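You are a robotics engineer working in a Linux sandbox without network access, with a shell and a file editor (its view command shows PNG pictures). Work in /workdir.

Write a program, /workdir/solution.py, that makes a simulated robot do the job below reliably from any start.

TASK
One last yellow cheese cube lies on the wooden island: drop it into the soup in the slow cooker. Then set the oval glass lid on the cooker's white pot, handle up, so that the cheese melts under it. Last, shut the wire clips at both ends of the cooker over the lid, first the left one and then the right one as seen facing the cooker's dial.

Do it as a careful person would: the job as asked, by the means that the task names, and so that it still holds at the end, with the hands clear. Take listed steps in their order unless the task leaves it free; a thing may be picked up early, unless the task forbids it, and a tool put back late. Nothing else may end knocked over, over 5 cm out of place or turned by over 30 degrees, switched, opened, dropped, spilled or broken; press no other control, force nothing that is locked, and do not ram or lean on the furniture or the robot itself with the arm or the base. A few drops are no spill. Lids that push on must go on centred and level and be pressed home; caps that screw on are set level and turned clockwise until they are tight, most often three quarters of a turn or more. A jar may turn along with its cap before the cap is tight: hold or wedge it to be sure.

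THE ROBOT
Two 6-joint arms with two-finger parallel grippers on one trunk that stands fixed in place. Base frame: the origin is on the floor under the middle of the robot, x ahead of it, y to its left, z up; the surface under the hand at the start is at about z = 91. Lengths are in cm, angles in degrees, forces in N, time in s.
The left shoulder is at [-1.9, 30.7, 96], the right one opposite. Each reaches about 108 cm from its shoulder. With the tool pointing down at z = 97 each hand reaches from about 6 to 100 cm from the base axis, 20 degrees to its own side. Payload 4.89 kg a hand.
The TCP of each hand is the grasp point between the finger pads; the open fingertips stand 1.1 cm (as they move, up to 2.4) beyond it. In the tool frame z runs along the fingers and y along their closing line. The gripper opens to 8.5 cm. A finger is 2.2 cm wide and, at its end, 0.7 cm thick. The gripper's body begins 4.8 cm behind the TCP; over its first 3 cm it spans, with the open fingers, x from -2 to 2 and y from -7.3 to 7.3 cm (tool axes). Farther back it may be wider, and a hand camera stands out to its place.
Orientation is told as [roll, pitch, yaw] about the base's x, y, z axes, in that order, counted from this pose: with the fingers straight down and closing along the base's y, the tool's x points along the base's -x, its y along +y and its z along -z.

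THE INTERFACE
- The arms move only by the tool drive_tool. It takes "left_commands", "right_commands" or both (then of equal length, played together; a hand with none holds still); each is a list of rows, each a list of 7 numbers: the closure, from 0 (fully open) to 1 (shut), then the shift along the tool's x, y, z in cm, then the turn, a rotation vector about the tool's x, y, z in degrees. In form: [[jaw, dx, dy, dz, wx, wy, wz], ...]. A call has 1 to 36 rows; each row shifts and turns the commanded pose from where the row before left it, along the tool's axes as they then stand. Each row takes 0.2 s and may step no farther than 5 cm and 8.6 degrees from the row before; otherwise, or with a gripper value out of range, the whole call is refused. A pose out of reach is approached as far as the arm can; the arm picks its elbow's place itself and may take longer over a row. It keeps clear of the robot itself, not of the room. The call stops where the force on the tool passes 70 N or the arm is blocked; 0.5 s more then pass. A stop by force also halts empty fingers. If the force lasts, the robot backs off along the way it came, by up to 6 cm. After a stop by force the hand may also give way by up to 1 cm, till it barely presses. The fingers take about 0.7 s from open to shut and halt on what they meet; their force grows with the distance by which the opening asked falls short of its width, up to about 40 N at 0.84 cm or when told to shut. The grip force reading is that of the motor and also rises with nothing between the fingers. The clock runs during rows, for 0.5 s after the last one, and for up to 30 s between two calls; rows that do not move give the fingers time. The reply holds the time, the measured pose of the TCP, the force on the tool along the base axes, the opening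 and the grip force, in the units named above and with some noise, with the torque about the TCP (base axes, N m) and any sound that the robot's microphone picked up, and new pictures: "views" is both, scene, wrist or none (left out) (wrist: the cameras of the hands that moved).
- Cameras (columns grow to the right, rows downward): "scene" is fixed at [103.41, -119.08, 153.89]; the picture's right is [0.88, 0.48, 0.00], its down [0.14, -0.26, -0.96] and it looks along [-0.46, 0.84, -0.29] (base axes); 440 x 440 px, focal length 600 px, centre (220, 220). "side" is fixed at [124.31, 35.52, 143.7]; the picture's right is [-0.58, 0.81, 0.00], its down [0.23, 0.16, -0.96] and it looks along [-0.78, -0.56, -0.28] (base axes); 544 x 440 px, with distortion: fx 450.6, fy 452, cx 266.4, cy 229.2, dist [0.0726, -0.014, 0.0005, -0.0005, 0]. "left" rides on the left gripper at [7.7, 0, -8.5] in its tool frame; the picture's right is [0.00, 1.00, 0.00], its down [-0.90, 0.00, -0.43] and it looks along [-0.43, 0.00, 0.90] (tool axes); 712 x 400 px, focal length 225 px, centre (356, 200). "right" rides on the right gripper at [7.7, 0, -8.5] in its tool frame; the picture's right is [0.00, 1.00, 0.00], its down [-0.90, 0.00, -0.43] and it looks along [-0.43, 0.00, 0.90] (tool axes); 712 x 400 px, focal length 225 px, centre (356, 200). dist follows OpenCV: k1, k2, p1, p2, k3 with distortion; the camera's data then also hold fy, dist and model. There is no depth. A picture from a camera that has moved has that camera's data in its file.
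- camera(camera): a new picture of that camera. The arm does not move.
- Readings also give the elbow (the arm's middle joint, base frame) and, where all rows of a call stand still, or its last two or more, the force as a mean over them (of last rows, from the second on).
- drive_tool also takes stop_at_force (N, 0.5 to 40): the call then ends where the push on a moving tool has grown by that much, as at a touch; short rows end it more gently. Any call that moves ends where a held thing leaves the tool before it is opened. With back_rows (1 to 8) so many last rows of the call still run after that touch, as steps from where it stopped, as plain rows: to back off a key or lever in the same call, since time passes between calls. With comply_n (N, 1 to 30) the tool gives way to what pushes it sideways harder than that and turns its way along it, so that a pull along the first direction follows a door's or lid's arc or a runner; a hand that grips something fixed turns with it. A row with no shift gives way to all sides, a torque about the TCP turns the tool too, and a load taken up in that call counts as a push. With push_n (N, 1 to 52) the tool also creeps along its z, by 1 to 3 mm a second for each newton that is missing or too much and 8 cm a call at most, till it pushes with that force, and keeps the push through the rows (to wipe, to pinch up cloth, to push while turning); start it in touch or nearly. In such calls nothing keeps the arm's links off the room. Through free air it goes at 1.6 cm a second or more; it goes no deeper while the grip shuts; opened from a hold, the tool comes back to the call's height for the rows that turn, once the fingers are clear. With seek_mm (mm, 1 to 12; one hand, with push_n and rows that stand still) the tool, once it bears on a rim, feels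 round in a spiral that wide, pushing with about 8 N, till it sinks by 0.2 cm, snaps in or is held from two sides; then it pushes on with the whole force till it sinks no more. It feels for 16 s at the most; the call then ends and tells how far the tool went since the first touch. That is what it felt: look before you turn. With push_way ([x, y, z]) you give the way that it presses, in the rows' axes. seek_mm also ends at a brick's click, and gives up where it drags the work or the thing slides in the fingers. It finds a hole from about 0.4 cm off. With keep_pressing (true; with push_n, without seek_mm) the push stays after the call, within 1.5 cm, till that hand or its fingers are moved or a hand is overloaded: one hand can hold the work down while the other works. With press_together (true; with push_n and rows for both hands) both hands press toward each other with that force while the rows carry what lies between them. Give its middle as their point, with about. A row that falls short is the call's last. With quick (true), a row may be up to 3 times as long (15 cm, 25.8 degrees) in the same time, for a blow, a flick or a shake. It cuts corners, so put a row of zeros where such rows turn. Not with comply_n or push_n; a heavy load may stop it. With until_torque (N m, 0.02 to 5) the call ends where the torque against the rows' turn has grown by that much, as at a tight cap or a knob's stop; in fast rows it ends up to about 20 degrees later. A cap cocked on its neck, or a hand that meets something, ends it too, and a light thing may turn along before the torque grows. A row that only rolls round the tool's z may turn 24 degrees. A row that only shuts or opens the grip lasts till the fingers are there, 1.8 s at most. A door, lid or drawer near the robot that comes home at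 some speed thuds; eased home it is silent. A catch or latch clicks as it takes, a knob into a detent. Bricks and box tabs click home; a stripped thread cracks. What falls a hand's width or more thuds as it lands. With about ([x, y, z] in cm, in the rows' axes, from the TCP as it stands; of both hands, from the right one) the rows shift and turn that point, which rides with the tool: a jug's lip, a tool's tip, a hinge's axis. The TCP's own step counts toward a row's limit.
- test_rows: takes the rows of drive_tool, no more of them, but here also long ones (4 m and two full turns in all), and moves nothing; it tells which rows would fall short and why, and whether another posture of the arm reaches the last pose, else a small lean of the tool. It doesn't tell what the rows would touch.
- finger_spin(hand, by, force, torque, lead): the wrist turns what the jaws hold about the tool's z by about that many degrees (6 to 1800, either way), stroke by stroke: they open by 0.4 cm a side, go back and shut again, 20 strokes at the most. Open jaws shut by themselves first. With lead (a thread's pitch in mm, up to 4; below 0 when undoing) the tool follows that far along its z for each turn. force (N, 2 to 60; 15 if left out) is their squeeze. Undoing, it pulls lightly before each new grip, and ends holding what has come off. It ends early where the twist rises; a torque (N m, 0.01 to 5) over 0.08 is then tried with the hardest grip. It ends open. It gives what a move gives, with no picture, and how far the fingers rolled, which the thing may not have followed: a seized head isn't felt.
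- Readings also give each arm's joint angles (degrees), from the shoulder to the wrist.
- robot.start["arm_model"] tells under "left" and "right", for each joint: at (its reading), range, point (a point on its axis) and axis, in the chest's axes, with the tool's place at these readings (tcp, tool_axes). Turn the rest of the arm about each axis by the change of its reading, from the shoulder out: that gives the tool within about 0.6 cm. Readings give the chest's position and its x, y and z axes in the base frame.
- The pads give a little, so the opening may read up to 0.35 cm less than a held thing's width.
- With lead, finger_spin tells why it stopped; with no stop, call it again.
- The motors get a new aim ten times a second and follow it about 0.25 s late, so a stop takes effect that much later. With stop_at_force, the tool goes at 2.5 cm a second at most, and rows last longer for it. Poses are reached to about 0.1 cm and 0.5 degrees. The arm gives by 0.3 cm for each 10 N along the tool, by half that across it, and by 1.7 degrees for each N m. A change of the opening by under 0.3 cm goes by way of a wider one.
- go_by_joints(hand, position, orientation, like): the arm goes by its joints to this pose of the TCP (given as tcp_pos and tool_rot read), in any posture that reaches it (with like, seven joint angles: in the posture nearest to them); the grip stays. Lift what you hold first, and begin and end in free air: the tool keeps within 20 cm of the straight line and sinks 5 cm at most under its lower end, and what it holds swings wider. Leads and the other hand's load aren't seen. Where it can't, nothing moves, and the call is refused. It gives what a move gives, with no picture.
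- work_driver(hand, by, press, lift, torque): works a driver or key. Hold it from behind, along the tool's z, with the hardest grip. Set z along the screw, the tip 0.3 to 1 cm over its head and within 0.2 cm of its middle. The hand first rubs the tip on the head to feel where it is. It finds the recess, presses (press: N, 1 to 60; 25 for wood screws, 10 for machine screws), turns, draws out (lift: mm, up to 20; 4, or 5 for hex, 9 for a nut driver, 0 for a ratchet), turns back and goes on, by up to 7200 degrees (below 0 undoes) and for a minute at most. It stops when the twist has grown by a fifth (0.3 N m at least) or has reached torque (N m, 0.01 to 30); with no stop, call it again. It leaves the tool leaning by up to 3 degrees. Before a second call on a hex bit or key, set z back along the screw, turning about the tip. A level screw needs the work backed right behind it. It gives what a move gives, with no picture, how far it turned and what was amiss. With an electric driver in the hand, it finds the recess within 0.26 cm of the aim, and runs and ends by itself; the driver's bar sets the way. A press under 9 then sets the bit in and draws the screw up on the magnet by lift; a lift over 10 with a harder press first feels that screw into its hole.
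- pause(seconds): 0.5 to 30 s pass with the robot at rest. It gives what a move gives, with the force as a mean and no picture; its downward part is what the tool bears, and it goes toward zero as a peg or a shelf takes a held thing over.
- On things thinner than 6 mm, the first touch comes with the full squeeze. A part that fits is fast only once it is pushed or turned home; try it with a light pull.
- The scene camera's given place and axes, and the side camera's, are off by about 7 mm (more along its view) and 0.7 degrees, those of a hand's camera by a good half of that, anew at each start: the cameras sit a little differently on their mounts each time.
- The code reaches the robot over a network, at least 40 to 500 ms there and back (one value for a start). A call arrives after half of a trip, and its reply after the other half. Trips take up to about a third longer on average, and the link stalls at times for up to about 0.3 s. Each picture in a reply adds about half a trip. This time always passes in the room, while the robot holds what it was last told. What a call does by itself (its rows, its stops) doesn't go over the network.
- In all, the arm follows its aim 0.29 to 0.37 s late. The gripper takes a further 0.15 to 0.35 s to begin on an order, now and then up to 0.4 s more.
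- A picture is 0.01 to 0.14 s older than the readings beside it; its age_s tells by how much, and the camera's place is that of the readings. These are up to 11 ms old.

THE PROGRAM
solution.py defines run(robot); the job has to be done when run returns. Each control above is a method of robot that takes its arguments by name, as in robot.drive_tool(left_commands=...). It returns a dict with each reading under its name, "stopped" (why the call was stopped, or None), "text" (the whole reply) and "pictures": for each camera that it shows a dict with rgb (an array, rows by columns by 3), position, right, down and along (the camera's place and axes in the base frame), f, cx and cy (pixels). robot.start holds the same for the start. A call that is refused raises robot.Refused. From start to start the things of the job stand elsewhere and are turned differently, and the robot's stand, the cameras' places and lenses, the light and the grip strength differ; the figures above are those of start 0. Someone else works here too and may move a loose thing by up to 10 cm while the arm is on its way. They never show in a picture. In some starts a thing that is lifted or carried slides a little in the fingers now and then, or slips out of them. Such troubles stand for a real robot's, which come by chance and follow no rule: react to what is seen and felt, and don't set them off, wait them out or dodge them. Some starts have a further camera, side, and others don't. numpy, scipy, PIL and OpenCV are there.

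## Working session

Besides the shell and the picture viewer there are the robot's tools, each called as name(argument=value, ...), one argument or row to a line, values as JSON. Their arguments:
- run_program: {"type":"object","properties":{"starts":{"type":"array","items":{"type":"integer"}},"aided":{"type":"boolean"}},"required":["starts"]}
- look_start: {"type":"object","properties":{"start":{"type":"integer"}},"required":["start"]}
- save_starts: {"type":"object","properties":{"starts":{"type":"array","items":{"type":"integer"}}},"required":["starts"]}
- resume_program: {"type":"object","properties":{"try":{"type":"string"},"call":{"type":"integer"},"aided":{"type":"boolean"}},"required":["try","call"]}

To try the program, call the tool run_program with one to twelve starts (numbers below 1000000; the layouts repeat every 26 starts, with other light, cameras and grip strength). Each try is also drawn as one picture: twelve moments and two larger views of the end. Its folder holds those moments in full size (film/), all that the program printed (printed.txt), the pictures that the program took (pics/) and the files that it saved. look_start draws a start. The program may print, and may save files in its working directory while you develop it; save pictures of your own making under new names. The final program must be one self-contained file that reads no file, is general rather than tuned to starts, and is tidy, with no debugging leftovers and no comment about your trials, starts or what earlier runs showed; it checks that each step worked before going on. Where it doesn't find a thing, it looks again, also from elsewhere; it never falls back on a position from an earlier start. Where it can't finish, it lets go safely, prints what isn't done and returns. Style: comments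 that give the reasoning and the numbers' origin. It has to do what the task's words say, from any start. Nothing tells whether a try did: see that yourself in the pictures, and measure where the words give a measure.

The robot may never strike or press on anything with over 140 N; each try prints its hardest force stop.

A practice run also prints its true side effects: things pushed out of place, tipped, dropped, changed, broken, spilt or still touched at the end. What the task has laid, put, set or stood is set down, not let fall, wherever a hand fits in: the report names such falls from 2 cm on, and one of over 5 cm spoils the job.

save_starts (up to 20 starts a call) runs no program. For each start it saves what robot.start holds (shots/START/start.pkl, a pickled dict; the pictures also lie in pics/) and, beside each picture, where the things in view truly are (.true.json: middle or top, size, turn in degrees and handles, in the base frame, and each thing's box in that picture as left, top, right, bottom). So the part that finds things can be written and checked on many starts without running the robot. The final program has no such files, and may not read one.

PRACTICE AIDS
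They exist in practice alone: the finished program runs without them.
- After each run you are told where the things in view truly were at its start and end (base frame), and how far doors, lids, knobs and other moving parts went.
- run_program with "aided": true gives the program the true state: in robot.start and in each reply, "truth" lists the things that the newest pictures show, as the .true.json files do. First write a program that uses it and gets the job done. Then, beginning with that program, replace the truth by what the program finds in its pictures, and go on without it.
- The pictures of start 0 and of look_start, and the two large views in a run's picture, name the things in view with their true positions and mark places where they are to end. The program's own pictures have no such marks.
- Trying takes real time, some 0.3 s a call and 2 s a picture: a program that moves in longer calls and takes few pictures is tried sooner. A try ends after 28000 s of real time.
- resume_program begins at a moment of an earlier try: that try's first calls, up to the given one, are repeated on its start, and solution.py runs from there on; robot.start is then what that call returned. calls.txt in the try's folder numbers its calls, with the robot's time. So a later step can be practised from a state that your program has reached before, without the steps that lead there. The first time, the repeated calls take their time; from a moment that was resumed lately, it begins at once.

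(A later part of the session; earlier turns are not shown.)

```bash
cd /workdir && python3 dev/odd.py '024*' | cut -c1-170; grep -h OFF runs/024*/trace.txt | cut -c1-1200
```

```text
024_start109876 cube right tilt 0 True; lid right tilt 0 True; fd[-0.15 -0.09  0.21]; 0.55; lid right tilt 10 True; 0.16
       61.5 INJECT at set_lid
       92.6 #16 confirm pot False (65.99 -22.06 111.81 y-112.0 t0.0) q0.92 e45 TRUE(70.0 -15.0 111.80 y-104 t0)
      104.5 #19 FIND pot (70.04 -15.03 111.78 y-103.9 t0.0) q0.92 e75 TRUE(70.0 -15.0 111.80 y-104 t0)
      159.1 STRAIGHTENED
024_start210987 cube right tilt 0 True; lid right tilt 20 False; lid right tilt 20 True; fd[ 0.05 -0.03  0.6 ]
       68.5 INJECT at set_lid
       78.9 #12 confirm lid False (51.55 -1.23 90.99 y-93.3 t0.1) q0.92 e48 TRUE(52.1 -8.0 91.05 y-94 t0)
       80.7 #13 FIND lid (52.10 -8.04 91.00 y-93.5 t0.0) q0.95 e45 TRUE(52.1 -8.0 91.05 y-94 t0)
      108.8 #19 confirm pot False (85.97 -27.08 111.78 y-112.1 t0.0) q0.88 e50 TRUE(90.0 -20.0 111.80 y-104 t0)
      131.6 #24 FIND pot (89.83 -20.22 111.78 y-104.5 t0.1) q0.93 e42 TRUE(90.0 -20.0 111.80 y-104 t0)
      134.6 right OFF [-12.57  -2.     2.81] [ 77. -22. 124.] clock: 134.6 | left_tcp_pos: [33.17, -20.07, 117.52] | left_tool_rot: [-5.8, 27.1, 103.3] | left_ft_force: [
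      137.5 right OFF [-12.73  -1.93   3.01] [ 77. -22. 124.] clock: 137.5 | left_tcp_pos: [33.17, -20.07, 117.52] | left_tool_rot: [-5.8, 27.1, 103.3] | left_ft_force: [
      138.5 right OFF [-12.73  -1.93   3.01] [ 77. -22. 124.] clock: 138.5 | left_tcp_pos: [33.17, -20.07, 117.52] | left_tool_rot: [-5.8, 27.1, 103.3] | left_ft_force: [
      139.6 right OFF [-12.73  -1.93   3.01] [ 77. -22. 124.] clock: 139.6 | left_tcp_pos: [33.17, -20.07, 117.52] | left_tool_rot: [-5.8, 27.1, 103.3] | left_ft_force: [
      153.4 right OFF [-12.66  -1.95   7.75] [ 77. -22. 124.] clock: 153.4 | left_tcp_pos: [33.17, -20.07, 117.52] | left_tool_rot: [-5.8, 27.1, 103.3] | left_ft_force: [
024_start321098 cube right tilt 0 True; cube right tilt 0 True; lid right tilt 10 True; fd[ 0.05 -0.05  0.06]; 0.34; lid right tilt 15 True; 0.14
       59.1 INJECT at deliver_cube
       70.6 holds False 1.1 Fz -0.9
       78.3 left OFF [ 0.82 17.8   7.99] [ 21. -17. 118.] clock: 78.3 | left_tcp_pos: [21.03, -17.22, 118.17] | left_tool_rot: [-33.9, 8.8, 69.5] | left_ft_force: [-0.3, 
       82.4 right OFF [29.97 22.7   0.21] [ 72. -37. 122.] clock: 82.4 | left_tcp_pos: [21.04, -17.23, 118.19] | left_tool_rot: [-34.0, 8.9, 69.4] | left_ft_force: [0.2, 
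       86.0 left OFF [-0.12 12.83  6.95] [ 21. -21. 116.] clock: 86.0 | left_tcp_pos: [21.15, -20.61, 116.28] | left_tool_rot: [-38.2, 9.2, 63.4] | left_ft_force: [-0.2, 
       90.9 right OFF [39.02 27.57 22.17] [ 61. -45. 135.] clock: 90.9 | left_tcp_pos: [21.16, -20.61, 116.28] | left_tool_rot: [-38.2, 9.2, 63.3] | left_ft_force: [-0.3,
      109.2 #17 FIND cube (36.32 -54.65 91.80 y31.4 t0.0) q1.00 e4 TRUE(36.1 -54.3 91.80 y35 t0)
      258.2 STRAIGHTENED
024_start9876 cube right tilt 12 True; lid right tilt 30 True; fd[-2.37 -0.5   1.35]; fd[-2.52 -0.61  1.83]; fd[-2.57 -0.73  1.76]; fd[-2.66 -0.73  1.76]; lid left tilt 4
       79.1 INJECT at set_lid
      110.7 #16 confirm pot False (86.00 -7.00 111.83 y-111.9 t0.0) q0.86 e43 TRUE(90.0 0.0 111.80 y-104 t0)
      126.7 #19 FIND pot (90.06 -0.02 111.81 y-104.0 t0.0) q0.94 e75 TRUE(90.0 0.0 111.80 y-104 t0)
      133.2 #21 track lid True (86.91 -0.53 115.07 y-100.8 t1.7) q1.00 e17 TRUE(87.2 -0.6 114.55 y-106 t1) rel (1.26 -2.93 3.27 y3.2 t1.7)
      143.1 #23 track lid True (87.92 -0.67 113.68 y-100.8 t3.6) q0.98 e16 TRUE(88.2 -0.7 112.75 y-107 t0) rel (1.15 -1.92 1.88 y3.2 t3.6)
      151.6 #25 track lid True (87.87 -0.78 113.57 y-99.4 t4.1) q0.98 e16 TRUE(88.2 -0.8 112.65 y-107 t1) rel (1.26 -1.94 1.76 y4.6 t4.1)
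      159.9 #27 track lid True (87.86 -0.83 113.54 y-99.5 t4.2) q1.00 e17 TRUE(88.2 -0.9 112.65 y-108 t0) rel (1.32 -1.93 1.73 y4.5 t4.3)
      178.5 inspect False (1.44 -1.62 0.57 y-4.1 t5.1)
024_start98765 cube right tilt 0 True; lid right tilt 20 False; lid right tilt 20 True; fd[-0.01  0.04  0.1 ]; 0.18; lid right tilt 25 True; 0.75; lid right tilt 25 True
       47.6 INJECT at deliver_cube
       52.6 #10 confirm pot False (77.02 -3.15 111.84 y-96.1 t0.0) q1.00 e4 TRUE(80.0 -10.0 111.80 y-104 t0)
       58.1 #11 FIND pot (80.05 -10.15 111.81 y-103.9 t0.0) q0.83 e22 TRUE(80.0 -10.0 111.80 y-104 t0)
       87.7 #14 confirm lid False (35.77 5.31 91.00 y-90.5 t0.0) q0.92 e46 TRUE(40.9 1.9 91.05 y-89 t0)
       94.2 #16 FIND lid (40.96 1.75 91.00 y-88.7 t0.0) q0.97 e95 TRUE(40.9 1.9 91.05 y-89 t0)
      142.4 INJECT at shut_clip
      248.0 STRAIGHTENED
134.6 right OFF [-12.57  -2.     2.81] [ 77. -22. 124.] clock: 134.6 | left_tcp_pos: [33.17, -20.07, 117.52] | left_tool_rot: [-5.8, 27.1, 103.3] | left_ft_force: [0.7, 0.1, -0.3] | left_moment: [0.01, 0.02, 0.0] | left_finger_gap: 8.53 | left_grasp_force: 0.0 | left_joint angles: [53.1, 9.4, 0.0, 85.8, 122.4, 84.9, 159.0] | left_elbow: [9.39, 35.78, 137.9] | right_tcp_pos: [77.12, -22.14, 123.82] | right_tool_rot: [-19.8, -0.1, 69.1] | right_ft_force: [-0.1, -0.4, -8.7] | right_moment: [-0.03, -0.03, -0.01] | right_finger_gap: 1.44 | right_grasp_force: 41.0 | right_joint angles: [8.3, 25.6, 0.0, 50.7, 93.8, 99.4, -62.3] | right_elbow: [23.97, -38.61, 134.03] | right hand out of reach, approached as far as the arm can: row 2 (row 2: the arm would meet the other arm; short by 1.6 cm and 1.0 degrees) | right joints allow a turn about the tool's z of: [230.0, -110.0] | chest position: [0.01, -0.02, 95.99] | chest axes: [[1.0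, 0.0, -0.0002], [0.0, 1.0, 0.0001], [0.0002, -0.0001, 1.0]]
137.5 right OFF [-12.73  -1.93   3.01] [ 77. -22. 124.] clock: 137.5 | left_tcp_pos: [33.17, -20.07, 117.52] | left_tool_rot: [-5.8, 27.1, 103.3] | left_ft_force: [-0.3, 0.0, -0.3] | left_moment: [0.0, 0.01, -0.03] | left_finger_gap: 8.53 | left_grasp_force: 0.0 | left_joint angles: [53.1, 9.4, 0.0, 85.8, 122.4, 84.9, 159.0] | left_elbow: [9.39, 35.78, 137.9] | right_tcp_pos: [77.1, -22.14, 123.83] | right_tool_rot: [-19.8, -0.1, 69.1] | right_ft_force: [-0.4, 0.0, -7.9] | right_moment: [0.01, -0.02, 0.02] | right_finger_gap: 1.44 | right_grasp_force: 41.1 | right_joint angles: [8.3, 25.6, 0.0, 50.7, 93.8, 99.4, -62.3] | right_elbow: [23.97, -38.61, 134.03] | right hand out of reach, approached as far as the arm can: row 1 (row 1: the arm would meet the other arm; short by 3.3 cm and 1.0 degrees) | right joints allow a turn about the tool's z of: [230.0, -110.0] | chest position: [0.01, -0.02, 95.99] | chest axes: [[1.0, 0.0, -0.0002], [0.0, 1.0, 0.0001], [0.0002, -0.0001, 1.0]]
138.5 right OFF [-12.73  -1.93   3.01] [ 77. -22. 124.] clock: 138.5 | left_tcp_pos: [33.17, -20.07, 117.52] | left_tool_rot: [-5.8, 27.1, 103.3] | left_ft_force: [0.2, 0.2, -0.7] | left_moment: [0.0, -0.02, -0.02] | left_finger_gap: 8.53 | left_grasp_force: 0.1 | left_joint angles: [53.1, 9.4, 0.0, 85.8, 122.4, 84.9, 159.0] | left_elbow: [9.39, 35.78, 137.9] | right_tcp_pos: [77.1, -22.14, 123.83] | right_tool_rot: [-19.8, -0.1, 69.1] | right_ft_force: [0.2, 0.0, -8.9] | right_moment: [-0.02, 0.01, 0.0] | right_finger_gap: 1.44 | right_grasp_force: 41.1 | right_joint angles: [8.3, 25.6, 0.0, 50.7, 93.8, 99.4, -62.3] | right_elbow: [23.97, -38.61, 134.03] | right hand out of reach, approached as far as the arm can: row 1 (row 1: the arm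 would meet the other arm; short by 3.3 cm and 1.0 degrees) | right joints allow a turn about the tool's z of: [230.0, -110.0] | chest position: [0.01, -0.02, 95.99] | chest axes: [[1.0, 0.0, -0.0002], [0.0, 1.0, 0.0001], [0.0002, -0.0001, 1.0]]
139.6 right OFF [-12.73  -1.93   3.01] [ 77. -22. 124.] clock: 139.6 | left_tcp_pos: [33.17, -20.07, 117.52] | left_tool_rot: [-5.8, 27.1, 103.3] | left_ft_force: [0.0, 0.2, 0.3] | left_moment: [-0.02, -0.01, 0.02] | left_finger_gap: 8.53 | left_grasp_force: 0.1 | left_joint angles: [53.1, 9.4, 0.0, 85.8, 122.4, 84.9, 159.0] | left_elbow: [9.39, 35.78, 137.9] | right_tcp_pos: [77.1, -22.14, 123.83] | right_tool_rot: [-19.8, -0.1, 69.1] | right_ft_force: [-0.1, 0.1, -8.6] | right_moment: [0.02, 0.04, -0.01] | right_finger_gap: 1.44 | right_grasp_force: 40.3 | right_joint angles: [8.3, 25.6, 0.0, 50.7, 93.8, 99.4, -62.3] | right_elbow: [23.97, -38.61, 134.03] | right hand out of reach, approached as far as the arm can: row 1 (row 1: the arm would meet the other arm; short by 3.3 cm and 1.0 degrees) | right joints allow a turn about the tool's z of: [230.0, -110.0] | chest position: [0.01, -0.02, 95.99] | chest axes: [[1.0, 0.0, -0.0002], [0.0, 1.0, 0.0001], [0.0002, -0.0001, 1.0]]
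153.4 right OFF [-12.66  -1.95   7.75] [ 77. -22. 124.] clock: 153.4 | left_tcp_pos: [33.17, -20.07, 117.52] | left_tool_rot: [-5.8, 27.1, 103.3] | left_ft_force: [0.2, 0.4, 1.0] | left_moment: [0.0, -0.01, -0.03] | left_finger_gap: 8.53 | left_grasp_force: 0.1 | left_joint angles: [53.1, 9.4, 0.0, 85.8, 122.4, 84.9, 159.0] | left_elbow: [9.39, 35.78, 137.9] | right_tcp_pos: [77.17, -22.16, 123.77] | right_tool_rot: [-19.8, -0.1, 69.1] | right_ft_force: [0.9, -0.2, -9.2] | right_moment: [0.0, -0.01, 0.02] | right_finger_gap: 1.44 | right_grasp_force: 40.6 | right_joint angles: [8.2, 25.7, 0.0, 50.6, 93.9, 99.4, -62.3] | right_elbow: [23.97, -38.61, 134.03] | right joints allow a turn about the tool's z of: [230.0, 0.0] | chest position: [0.01, -0.02, 95.99] | chest axes: [[1.0, 0.0, -0.0002], [0.0, 1.0, 0.0001], [0.0002, -0.0001, 1.0]]
 78.3 left OFF [ 0.82 17.8   7.99] [ 21. -17. 118.] clock: 78.3 | left_tcp_pos: [21.03, -17.22, 118.17] | left_tool_rot: [-33.9, 8.8, 69.5] | left_ft_force: [-0.3, 0.2, 0.0] | left_moment: [0.0, 0.0, 0.0] | left_finger_gap: 8.51 | left_grasp_force: 0.0 | left_joint angles: [71.1, 3.2, 0.0, 94.5, 126.6, 110.6, 138.0] | left_elbow: [6.18, 39.59, 138.35] | left hand out of reach, approached as far as the arm can: row 19 (row 19: the arm would meet the other arm; short by 3.7 cm and 6.0 degrees) | right_tcp_pos: [83.64, -28.33, 122.48] | right_tool_rot: [0.3, -19.9, 8.6] | right_ft_force: [0.2, 0.7, -0.5] | right_moment: [-0.03, 0.0, -0.03] | right_finger_gap: 4.53 | right_grasp_force: 0.0 | right_joint angles: [-0.9, 30.9, 0.0, 45.2, 95.7, 86.5, -8.9] | right_elbow: [27.7, -41.76, 132.54] | left joints allow a turn about the tool's z of: [0.0, -20.0] | chest position: [0.01, 0.0, 95.98] | chest axes: [[1.0, 0.0, 0.0], [0.0, 1.0, -0.0001], [0.0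, 0.0001, 1.0]]
 82.4 right OFF [29.97 22.7   0.21] [ 72. -37. 122.] clock: 82.4 | left_tcp_pos: [21.04, -17.23, 118.19] | left_tool_rot: [-34.0, 8.9, 69.4] | left_ft_force: [0.2, -0.3, -1.4] | left_moment: [0.01, 0.02, 0.01] | left_finger_gap: 8.51 | left_grasp_force: 0.1 | left_joint angles: [71.1, 3.1, 0.0, 94.6, 126.7, 110.5, 137.9] | left_elbow: [5.87, 39.54, 138.38] | right_tcp_pos: [71.8, -37.01, 122.27] | right_tool_rot: [1.3, -13.8, 22.0] | right_ft_force: [-0.5, -0.1, 0.6] | right_moment: [0.0, -0.03, -0.03] | right_finger_gap: 4.53 | right_grasp_force: 0.1 | right_joint angles: [-10.5, 14.7, 0.0, 65.4, 91.1, 81.6, -31.9] | right_elbow: [16.75, -43.53, 137.33] | right hand out of reach, approached as far as the arm can: row 5 (row 5: the arm would meet the other arm; short by 0.3 cm and 0.0 degrees) | right joints allow a turn about the tool's z of: [200.0, -140.0] | chest position: [0.01, -0.01, 95.98] | chest axes: [[1.0, -0.0001, 0.0], [0.0001, 1.0, 0.0], [0.0, 0.0, 1.0]]
 86.0 left OFF [-0.12 12.83  6.95] [ 21. -21. 116.] clock: 86.0 | left_tcp_pos: [21.15, -20.61, 116.28] | left_tool_rot: [-38.2, 9.2, 63.4] | left_ft_force: [-0.2, 0.6, -0.9] | left_moment: [0.02, -0.01, 0.01] | left_finger_gap: 8.51 | left_grasp_force: 0.1 | left_joint angles: [72.0, 6.8, 0.0, 96.0, 136.8, 110.6, 132.2] | left_elbow: [6.95, 37.25, 138.19] | left hand out of reach, approached as far as the arm can: row 3 (row 3: the arm would meet the other arm; short by 3.2 cm and 6.0 degrees) | right_tcp_pos: [71.76, -37.0, 122.24] | right_tool_rot: [1.3, -13.6, 22.0] | right_ft_force: [-0.7, -0.1, -0.7] | right_moment: [0.01, -0.02, 0.03] | right_finger_gap: 4.53 | right_grasp_force: 0.0 | right_joint angles: [-10.5, 14.7, 0.0, 65.3, 90.9, 81.7, -31.8] | right_elbow: [16.75, -43.53, 137.33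] | left joints allow a turn about the tool's z of: [50.0, 0.0] | chest position: [0.01, 0.0, 95.98] | chest axes: [[1.0, 0.0, 0.0], [0.0, 1.0, -0.0001], [0.0, 0.0001, 1.0]]
 90.9 right OFF [39.02 27.57 22.17] [ 61. -45. 135.] clock: 90.9 | left_tcp_pos: [21.16, -20.61, 116.28] | left_tool_rot: [-38.2, 9.2, 63.3] | left_ft_force: [-0.3, -0.2, -0.6] | left_moment: [0.01, 0.0, 0.03] | left_finger_gap: 8.51 | left_grasp_force: 0.0 | left_joint angles: [72.0, 6.8, 0.0, 96.1, 137.0, 110.5, 132.2] | left_elbow: [6.95, 37.25, 138.19] | right_tcp_pos: [61.08, -44.75, 135.23] | right_tool_rot: [7.7, -19.7, 15.5] | right_ft_force: [-0.3, -0.4, -0.3] | right_moment: [0.0, 0.01, 0.05] | right_finger_gap: 4.53 | right_grasp_force: 0.1 | right_joint angles: [-25.4, 2.8, 0.0, 60.5, 73.4, 71.3, -40.5] | right_elbow: [8.32, -42.26, 138.44] | right hand out of reach, approached as far as the arm can: row 8 (row 8: the arm would meet the other arm; short by 1.9 cm and 1.0 degrees) | right joints allow a turn about the tool's z of: [210.0, -130.0] | chest position: [0.0, 0.0, 95.98] | chest axes: [[1.0, -0.0002, 0.0], [0.0002, 1.0, 0.0], [0.0, 0.0, 1.0]]
131.9 right OFF [-2.9  -0.53  0.4 ] [ 87.  -1. 122.] clock: 131.9 | left_tcp_pos: [31.51, 12.79, 118.01] | left_tool_rot: [-15.4, 21.8, 91.2] | left_ft_force: [-1.0, 0.4, -0.6] | left_moment: [-0.03, -0.04, 0.0] | left_finger_gap: 8.5 | left_grasp_force: 0.0 | left_joint angles: [19.0, -33.7, 0.0, 117.1, 106.1, 75.8, 116.0] | left_elbow: [-16.51, 49.22, 131.27] | right_tcp_pos: [86.7, -0.6, 121.72] | right_tool_rot: [-29.3, -7.2, 77.6] | right_ft_force: [-0.5, 0.2, -8.1] | right_moment: [-0.02, 0.08, 0.01] | right_finger_gap: 1.48 | right_grasp_force: 29.9 | right_joint angles: [21.5, 58.6, 0.0, 1.2, 88.1, 100.5, -57.0] | right_elbow: [39.36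, -28.15, 118.24] | right hand out of reach, approached as far as the arm can: row 7 (row 7: joint 3 at its end (1 is at the shoulder); short by 1.1 cm and 1.0 degrees) | right joints allow a turn about the tool's z of: [230.0, -110.0] | chest position: [0.01, -0.03, 96.01] | chest axes: [[1.0, 0.0, -0.0002], [0.0, 1.0, 0.0], [0.0002, 0.0, 1.0]]
135.3 right OFF [-3.28 -0.54  0.84] [ 87.  -1. 122.] clock: 135.3 | left_tcp_pos: [31.52, 12.78, 118.01] | left_tool_rot: [-15.4, 21.8, 91.2] | left_ft_force: [0.8, -0.2, 1.0] | left_moment: [0.05, 0.01, -0.03] | left_finger_gap: 8.5 | left_grasp_force: 0.2 | left_joint angles: [19.0, -33.7, 0.0, 117.1, 106.1, 75.8, 116.0] | left_elbow: [-16.51, 49.22, 131.27] | right_tcp_pos: [86.74, -0.7, 121.72] | right_tool_rot: [-29.3, -7.2, 77.6] | right_ft_force: [-1.0, -0.5, -8.4] | right_moment: [0.0, 0.04, 0.02] | right_finger_gap: 1.48 | right_grasp_force: 29.7 | right_joint angles: [21.4, 58.5, 0.0, 1.2, 88.1, 100.5, -57.0] | right_elbow: [39.36, -28.15, 118.24] | right hand out of reach, approached as far as the arm can: row 1 (row 1: joint 3 at its end (1 is at the shoulder); short by 3.4 cm and 4.0 degrees) | right joints allow a turn about the tool's z of: [230.0, -110.0] | chest position: [0.01, -0.03, 96.01] | chest axes: [[1.0, 0.0, -0.0002], [0.0, 1.0, 0.0], [0.0002, 0.0, 1.0]]
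< truncated 283 characters >9.0, -33.7, 0.0, 117.1, 106.1, 75.8, 116.0] | left_elbow: [-16.51, 49.22, 131.27] | right_tcp_pos: [86.83, -0.68, 121.64] | right_tool_rot: [-29.4, -7.2, 77.7] | right_ft_force: [-0.3, -0.2, -7.5] | right_moment: [-0.03, 0.04, 0.01] | right_finger_gap: 1.48 | right_grasp_force: 29.9 | right_joint angles: [21.4, 58.6, 0.0, 1.2, 88.3, 100.4, -57.0] | right_elbow: [39.56, -28.09, 118.32] | right hand out of reach, approached as far as the arm can: row 1 (row 1: joint 3 at its end (1 is at the shoulder); short by 3.3 cm and 4.0 degrees) | right joints allow a turn about the tool's z of: [230.0, -110.0] | chest position: [0.01, -0.03, 96.01] | chest axes: [[1.0, 0.0, -0.0002], [0.0, 1.0, 0.0], [0.0002, 0.0, 1.0]]
137.8 right OFF [-3.08 -0.51  0.61] [ 87.  -1. 121.] clock: 137.8 | left_tcp_pos: [31.52, 12.78, 118.01] | left_tool_rot: [-15.4, 21.8, 91.2] | left_ft_force: [-0.1, 0.7, 0.1] | left_moment: [0.02, -0.01, 0.04] | left_finger_gap: 8.5 | left_grasp_force: 0.1 | left_joint angles: [19.0, -33.7, 0.0, 117.1, 106.1, 75.8, 116.0] | left_elbow: [-16.51, 49.22, 131.27] | right_tcp_pos: [86.94, -0.67, 121.49] | right_tool_rot: [-29.4, -7.2, 77.7] | right_ft_force: [0.8, -1.0, -7.9] | right_moment: [-0.02, 0.05, 0.03] | right_finger_gap: 1.48 | right_grasp_force: 30.0 | right_joint angles: [21.4, 58.8, 0.0, 1.2, 88.4, 100.4, -57.0] | right_elbow: [39.27, -28.31, 117.98] | right hand out of reach, approached as far as the arm can: row 1 (row 1: joint 3 at its end (1 is at the shoulder); short by 3.3 cm and 4.0 degrees) | right joints allow a turn about the tool's z of: [230.0, -110.0] | chest position: [0.01, -0.03, 96.01] | chest axes: [[1.0, 0.0, -0.0003], [0.0, 1.0, 0.0], [0.0003, 0.0, 1.0]]
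141.8 right OFF [-2.26 -0.53 -1.01] [ 88.  -1. 120.] clock: 141.8 | left_tcp_pos: [31.52, 12.78, 118.01] | left_tool_rot: [-15.4, 21.8, 91.2] | left_ft_force: [0.4, 0.0, 0.4] | left_moment: [0.03, -0.02, -0.04] | left_finger_gap: 8.5 | left_grasp_force: 0.0 | left_joint angles: [19.0, -33.7, 0.0, 117.1, 106.1, 75.8, 116.0] | left_elbow: [-16.51, 49.22, 131.27] | right_tcp_pos: [87.76, -0.69, 119.87] | right_tool_rot: [-29.1, -7.0, 76.7] | right_ft_force: [-0.8, 0.3, -7.8] | right_moment: [0.0, 0.01, 0.02] | right_finger_gap: 1.48 | right_grasp_force: 29.9 | right_joint angles: [21.3, 60.0, 0.0, 1.2, 89.2, 100.9, -56.4] | right_elbow: [39.81, -27.88, 117.54] | right hand out of reach, approached as far as the arm can: row 1 (row 1: joint 3 at its end (1 is at the shoulder); short by 1.2 cm and 1.0 degrees) | right joints allow a turn about the tool's z of: [230.0, -110.0] | chest position: [0.01, -0.03, 96.01] | chest axes: [[1.0, 0.0, -0.0003], [0.0, 1.0, 0.0], [0.0003, 0.0, 1.0]]
145.2 right OFF [-2.49 -0.5  -0.52] [ 88.  -1. 120.] clock: 145.2 | left_tcp_pos: [31.52, 12.78, 118.01] | left_tool_rot: [-15.4, 21.8, 91.2] | left_ft_force: [0.3, -0.5, 0.0] | left_moment: [0.0, -0.01, -0.01] | left_finger_gap: 8.5 | left_grasp_force: 0.1 | left_joint angles: [19.0, -33.7, 0.0, 117.1, 106.1, 75.8, 116.0] | left_elbow: [-16.51, 49.22, 131.27] | right_tcp_pos: [87.75, -0.68, 119.87] | right_tool_rot: [-29.1, -7.0, 76.7] | right_ft_force: [-0.4, 0.4, -7.5] | right_moment: [0.0, 0.05, 0.02] | right_finger_gap: 1.48 | right_grasp_force: 29.8 | right_joint angles: [21.3, 60.0, 0.0, 1.2, 89.2, 100.9, -56.3] | right_elbow: [39.81, -27.88, 117.54] | right hand out of reach, approached as far as the arm can: row 1 (row 1: joint 3 at its end (1 is at the shoulder); short by 2.6 cm and 5.0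 degrees) | right joints allow a turn about the tool's z of: [230.0, -110.0] | chest position: [0.01, -0.03, 96.01] | chest axes: [[1.0, 0.0, -0.0002], [0.0, 1.0, 0.0], [0.0002, 0.0, 1.0]]
146.4 right OFF [-2.47 -0.58 -0.54] [ 88.  -1. 120.] clock: 146.4 | left_tcp_pos: [31.52, 12.78, 118.01] | left_tool_rot: [-15.4, 21.8, 91.2] | left_ft_force: [-0.4, 0.3, 0.1] | left_moment: [0.03, -0.02, 0.02] | left_finger_gap: 8.5 | left_grasp_force: 0.0 | left_joint angles: [19.0, -33.7, 0.0, 117.1, 106.1, 75.8, 116.0] | left_elbow: [-16.51, 49.22, 131.27] | right_tcp_pos: [87.77, -0.76, 119.85] | right_tool_rot: [-29.2, -7.0, 76.5] | right_ft_force: [0.4, 0.3, -7.1] | right_moment: [-0.26, -0.02, 0.12] | right_finger_gap: 1.48 | right_grasp_force: 30.2 | right_joint angles: [21.3, 60.0, 0.0, 1.3, 89.3, 101.0, -56.2] | right_elbow: [39.81, -27.88, 117.54] | right hand out of reach, approached as far as the arm can: row 1 (row 1: joint 3 at its end (1 is at the shoulder); short by 2.6 cm and 5.0 degrees) | right joints allow a turn about the tool's z of: [230.0, -110.0] | chest position: [0.01, -0.03, 96.01] | chest axes: [[1.0, 0.0, -0.0002], [0.0, 1.0, 0.0], [0.0002, 0.0, 1.0]]
147.6 right OFF [-2.48 -0.57 -0.55] [ 88.  -1. 120.] clock: 147.6 | left_tcp_pos: [31.51, 12.79, 118.01] | left_tool_rot: [-15.4, 21.8, 91.2] | left_ft_force: [0.7, -0.3, 0.3] | left_moment: [0.01, 0.03, 0.02] | left_finger_gap: 8.5 | left_grasp_force: 0.0 | left_joint angles: [19.0, -33.7, 0.0, 117.1, 106.1, 75.8, 116.0] | left_elbow: [-16.51, 49.22, 131.27] | right_tcp_pos: [87.76, -0.75, 119.84] | right_tool_rot: [-29.1, -7.0, 76.5] | right_ft_force: [0.9, 2.0, -5.8] | right_moment: [-0.3, -0.01, 0.06] | right_finger_gap: 1.48 | right_grasp_force: 30.1 | right_joint angles: [21.3, 60.0, 0.0, 1.2, 89.2, 101.0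, -56.2] | right_elbow: [40.14, -28.07, 117.16] | right hand out of reach, approached as far as the arm can: row 1 (row 1: joint 3 at its end (1 is at the shoulder); short by 2.5 cm and 5.0 degrees) | right joints allow a turn about the tool's z of: [230.0, -110.0] | chest position: [0.01, -0.03, 96.01] | chest axes: [[1.0, 0.0, -0.0002], [0.0, 1.0, -0.0001], [0.0002, 0.0001, 1.0]]
150.3 right OFF [-2.47 -0.65 -0.55] [ 88.  -1. 120.] clock: 150.3 | left_tcp_pos: [31.51, 12.78, 118.01] | left_tool_rot: [-15.4, 21.8, 91.2] | left_ft_force: [0.5, -0.3, -0.3] | left_moment: [-0.02, -0.02, -0.02] | left_finger_gap: 8.5 | left_grasp_force: 0.0 | left_joint angles: [19.0, -33.7, 0.0, 117.1, 106.1, 75.8, 116.0] | left_elbow: [-16.51, 49.22, 131.27] | right_tcp_pos: [87.77, -0.83, 119.84] | right_tool_rot: [-29.1, -7.0, 76.3] | right_ft_force: [0.3, 1.4, -4.6] | right_moment: [-0.38, -0.06, 0.12] | right_finger_gap: 1.48 | right_grasp_force: 29.6 | right_joint angles: [21.2, 60.0, 0.0, 1.2, 89.1, 101.0, -56.0] | right_elbow: [40.05, -27.84, 117.18] | right hand out of reach, approached as far as the arm can: row 1 (row 1: joint 3 at its end (1 is at the shoulder); short by 1.4 cm and 2.0 degrees) | right joints allow a turn about the tool's z of: [230.0, -120.0] | chest position: [0.01, -0.03, 96.01] | chest axes: [[1.0, 0.0, -0.0002], [0.0, 1.0, 0.0], [0.0002, 0.0, 1.0]]
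153.7 right OFF [-2.61 -0.63 -0.63] [ 88.  -1. 120.] clock: 153.7 | left_tcp_pos: [31.51, 12.78, 118.01] | left_tool_rot: [-15.4, 21.8, 91.2] | left_ft_force: [0.6, -0.2, 0.5] | left_moment: [0.01, 0.0, 0.0] | left_finger_gap: 8.5 | left_grasp_force: 0.1 | left_joint angles: [19.0, -33.7, 0.0, 117.1, 106.1, 75.8, 116.0] | left_elbow: [-16.51, 49.22, 131.27] | right_tcp_pos: [87.76, -0.83, 119.84] | right_tool_rot: [-29.0, -7.1, 76.3] | right_ft_force: [0.2, -0.3, -5.9] | right_moment: [-0.32, 0.02, 0.11] | right_finger_gap: 1.48 | right_grasp_force: 29.5 | right_joint angles: [21.2, 60.0, 0.0, 1.2, 89.1, 100.9, -56.0] | right_elbow: [39.9, -28.06, 117.29] | right hand out of reach, approached as far as the arm can: row 1 (row 1: joint 3 at its end (1 is at the shoulder); short by 2.8 cm and 6.0 degrees) | right joints allow a turn about the tool's z of: [230.0, -120.0] | chest position: [0.01, -0.03, 96.01] | chest axes: [[1.0, 0.0, -0.0002], [0.0, 1.0, 0.0], [0.0002, 0.0, 1.0]]
154.9 right OFF [-2.55 -0.64 -0.62] [ 88.  -1. 120.] clock: 154.9 | left_tcp_pos: [31.51, 12.78, 118.01] | left_tool_rot: [-15.4, 21.8, 91.2] | left_ft_force: [-0.8, 0.0, -0.1] | left_moment: [0.0, -0.01, -0.01] | left_finger_gap: 8.5 | left_grasp_force: 0.1 | left_joint angles: [19.0, -33.7, 0.0, 117.1, 106.1, 75.8, 116.0] | left_elbow: [-16.51, 49.22, 131.27] | right_tcp_pos: [87.82, -0.84, 119.85] | right_tool_rot: [-29.2, -7.1, 76.0] | right_ft_force: [0.3, 0.4, -5.6] | right_moment: [-0.42, -0.06, 0.11] | right_finger_gap: 1.48 | right_grasp_force: 29.5 | right_joint angles: [21.2, 60.0, 0.0, 1.2, 89.2, 101.1, -55.7] | right_elbow: [40.14, -28.25, 117.05] | right hand out of reach, approached as far as the arm can: row 1 (row 1: joint 3 at its end (1 is at the shoulder); short by 2.7 cm and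 6.0 degrees) | right joints allow a turn about the tool's z of: [230.0, -120.0] | chest position: [0.01, -0.03, 96.01] | chest axes: [[1.0, 0.0, -0.0002], [0.0, 1.0, 0.0], [0.0002, 0.0, 1.0]]
156.1 right OFF [-2.57 -0.65 -0.61] [ 88.  -1. 120.] clock: 156.1 | left_tcp_pos: [31.51, 12.79, 118.01] | left_tool_rot: [-15.4, 21.8, 91.2] | left_ft_force: [-0.3, 0.7, 0.4] | left_moment: [0.02, 0.02, -0.01] | left_finger_gap: 8.5 | left_grasp_force: 0.0 | left_joint angles: [19.0, -33.7, 0.0, 117.1, 106.1, 75.8, 116.0] | left_elbow: [-16.51, 49.22, 131.27] | right_tcp_pos: [87.8, -0.85, 119.86] | right_tool_rot: [-28.9, -7.4, 75.9] | right_ft_force: [1.6, 1.2, -4.1] | right_moment: [-0.44, -0.11, 0.24] | right_finger_gap: 1.48 | right_grasp_force: 29.6 | right_joint angles: [21.1, 59.7, 0.0, 1.8, 89.5, 100.7, -55.6] | right_elbow: [39.83, -28.17, 117.65] | right hand out of reach, approached as far as the arm can: row 1 (row 1: joint 3 at its end (1 is at the shoulder); short by 2.7 cm and 6.0 degrees) | right joints allow a turn about the tool's z of: [230.0, -120.0] | chest position: [-0.0, -0.02, 96.01] | chest axes: [[1.0, 0.0, -0.0002], [0.0, 1.0, -0.0001], [0.0002, 0.0001, 1.0]]
158.7 right OFF [-2.6  -0.73 -0.64] [ 88.  -1. 120.] clock: 158.7 | left_tcp_pos: [31.51, 12.78, 118.01] | left_tool_rot: [-15.4, 21.8, 91.2] | left_ft_force: [0.3, -0.1, -0.2] | left_moment: [-0.04, 0.0, -0.01] | left_finger_gap: 8.5 | left_grasp_force: 0.1 | left_joint angles: [19.0, -33.7, 0.0, 117.1, 106.1, 75.8, 116.0] | left_elbow: [-16.51, 49.22, 131.27] | right_tcp_pos: [87.77, -0.93, 119.83] | right_tool_rot: [-28.8, -7.4, 75.7] | right_ft_force: [1.1, -0.6, -7.3] | right_moment: [-0.28, -0.05, 0.16] | right_finger_gap: 1.48 | right_grasp_force: 29.6 | right_joint angles: [21.1, 59.9, 0.0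, 1.3, 89.0, 100.8, -55.3] | right_elbow: [40.03, -28.28, 117.15] | right hand out of reach, approached as far as the arm can: row 1 (row 1: joint 3 at its end (1 is at the shoulder); short by 1.5 cm and 3.0 degrees) | right joints allow a turn about the tool's z of: [230.0, -120.0] | chest position: [0.01, -0.03, 96.01] | chest axes: [[1.0, 0.0, -0.0002], [0.0, 1.0, 0.0], [0.0002, 0.0, 1.0]]
162.2 right OFF [-2.63 -0.68 -0.66] [ 88.  -1. 120.] clock: 162.2 | left_tcp_pos: [31.51, 12.79, 118.01] | left_tool_rot: [-15.4, 21.8, 91.2] | left_ft_force: [-0.1, 0.1, 0.8] | left_moment: [-0.02, -0.01, -0.01] | left_finger_gap: 8.5 | left_grasp_force: 0.1 | left_joint angles: [19.0, -33.7, 0.0, 117.1, 106.1, 75.8, 116.0] | left_elbow: [-16.51, 49.22, 131.27] | right_tcp_pos: [87.76, -0.93, 119.83] | right_tool_rot: [-28.8, -7.5, 75.6] | right_ft_force: [1.5, 1.5, -4.0] | right_moment: [-0.36, -0.09, 0.21] | right_finger_gap: 1.48 | right_grasp_force: 30.0 | right_joint angles: [21.1, 59.2, 0.0, 2.8, 89.8, 100.8, -55.2] | right_elbow: [39.8, -28.33, 117.65] | right hand out of reach, approached as far as the arm can: row 1 (row 1: joint 3 at its end (1 is at the shoulder); short by 2.7 cm and 6.0 degrees) | right joints allow a turn about the tool's z of: [230.0, -120.0] | chest position: [0.01, -0.02, 96.01] | chest axes: [[1.0, 0.0, -0.0002], [0.0, 1.0, -0.0001], [0.0002, 0.0001, 1.0]]
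163.4 right OFF [-2.64 -0.69 -0.64] [ 88.  -1. 120.] clock: 163.4 | left_tcp_pos: [31.51, 12.79, 118.01] | left_tool_rot: [-15.4, 21.8, 91.2] | left_ft_force: [-0.3, -0.1, -1.2] | left_moment: [0.01, 0.03, 0.01] | left_finger_gap: 8.5 | left_grasp_force: 0.0 | left_joint angles: [19.0, -33.7, 0.0, 117.1, 106.1, 75.8, 116.0] | left_elbow: [-16.51, 49.22, 131.27] | right_tcp_pos: [87.75, -0.94, 119.85] | right_tool_rot: [-28.7, -7.8, 75.5] | right_ft_force: [1.2, 2.8, -4.1] | right_moment: [-0.47, -0.11, 0.27] | right_finger_gap: 1.48 | right_grasp_force: 30.0 | right_joint angles: [21.0, 58.5, 0.0, 4.2, 90.5, 100.5, -55.1] | right_elbow: [39.6, -28.19, 118.06] | right hand out of reach, approached as far as the arm can: row 1 (row 1: joint 3 at its end (1 is at the shoulder); short by 2.8 cm and 6.0 degrees) | right joints allow a turn about the tool's z of: [230.0, -120.0] | chest position: [-0.0, -0.02, 96.01] | chest axes: [[1.0, 0.0, -0.0002], [0.0, 1.0, -0.0001], [0.0002, 0.0001, 1.0]]
164.5 right OFF [-2.64 -0.69 -0.64] [ 88.  -1. 120.] clock: 164.5 | left_tcp_pos: [31.51, 12.79, 118.01] | left_tool_rot: [-15.4, 21.8, 91.2] | left_ft_force: [-0.8, 0.3, -0.3] | left_moment: [-0.03, 0.03, -0.03] | left_finger_gap: 8.5 | left_grasp_force: 0.0 | left_joint angles: [19.0, -33.7, 0.0, 117.1, 106.1, 75.8, 116.0] | left_elbow: [-16.51, 49.22, 131.27] | right_tcp_pos: [87.75, -0.94, 119.85] | right_tool_rot: [-28.7, -7.8, 75.5] | right_ft_force: [2.0, 2.1, -3.9] | right_moment: [-0.45, -0.09, 0.24] | right_finger_gap: 1.48 | right_grasp_force: 29.9 | right_joint angles: [21.0, 58.4, 0.0, 4.2, 90.5, 100.5, -55.1] | right_elbow: [39.58, -28.52, 118.27] | right hand out of reach, approached as far as the arm can: row 1 (row 1: joint 3 at its end (1 is at the shoulder); short by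 2.8 cm and 6.0 degrees) | right joints allow a turn about the tool's z of: [230.0, -120.0] | chest position: [-0.0, -0.02, 96.01] | chest axes: [[1.0, 0.0, -0.0002], [0.0, 1.0, -0.0001], [0.0002, 0.0001, 1.0]]
169.4 right OFF [ 1.01 -0.3  -2.17] [ 86.  -1. 123.] clock: 169.4 | left_tcp_pos: [31.48, 12.78, 118.02] | left_tool_rot: [-15.5, 21.8, 91.2] | left_ft_force: [-0.8, -1.0, 0.1] | left_moment: [0.05, -0.04, 0.0] | left_finger_gap: 8.5 | left_grasp_force: 0.2 | left_joint angles: [19.0, -33.7, 0.0, 117.1, 106.1, 75.8, 116.0] | left_elbow: [-16.51, 49.22, 131.27] | right_tcp_pos: [85.77, -1.26, 122.9] | right_tool_rot: [-28.2, -8.5, 74.6] | right_ft_force: [-0.5, -0.3, -0.7] | right_moment: [-0.02, 0.01, -0.03] | right_finger_gap: 3.18 | right_grasp_force: 0.1 | right_joint angles: [21.2, 56.1, 0.0, 3.8, 87.6, 100.2, -53.8] | right_elbow: [38.51, -28.81, 119.86] | right hand out of reach, approached as far as the arm can: row 3 (row 3: joint 3 at its end (1 is at the shoulder); short by 0.8 cm and 0.0 degrees) | right joints allow a turn about the tool's z of: [220.0, -120.0] | chest position: [-0.02, -0.03, 96.01] | chest axes: [[1.0, 0.0, 0.0001], [0.0, 1.0, 0.0], [-0.0001, 0.0, 1.0]]
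```

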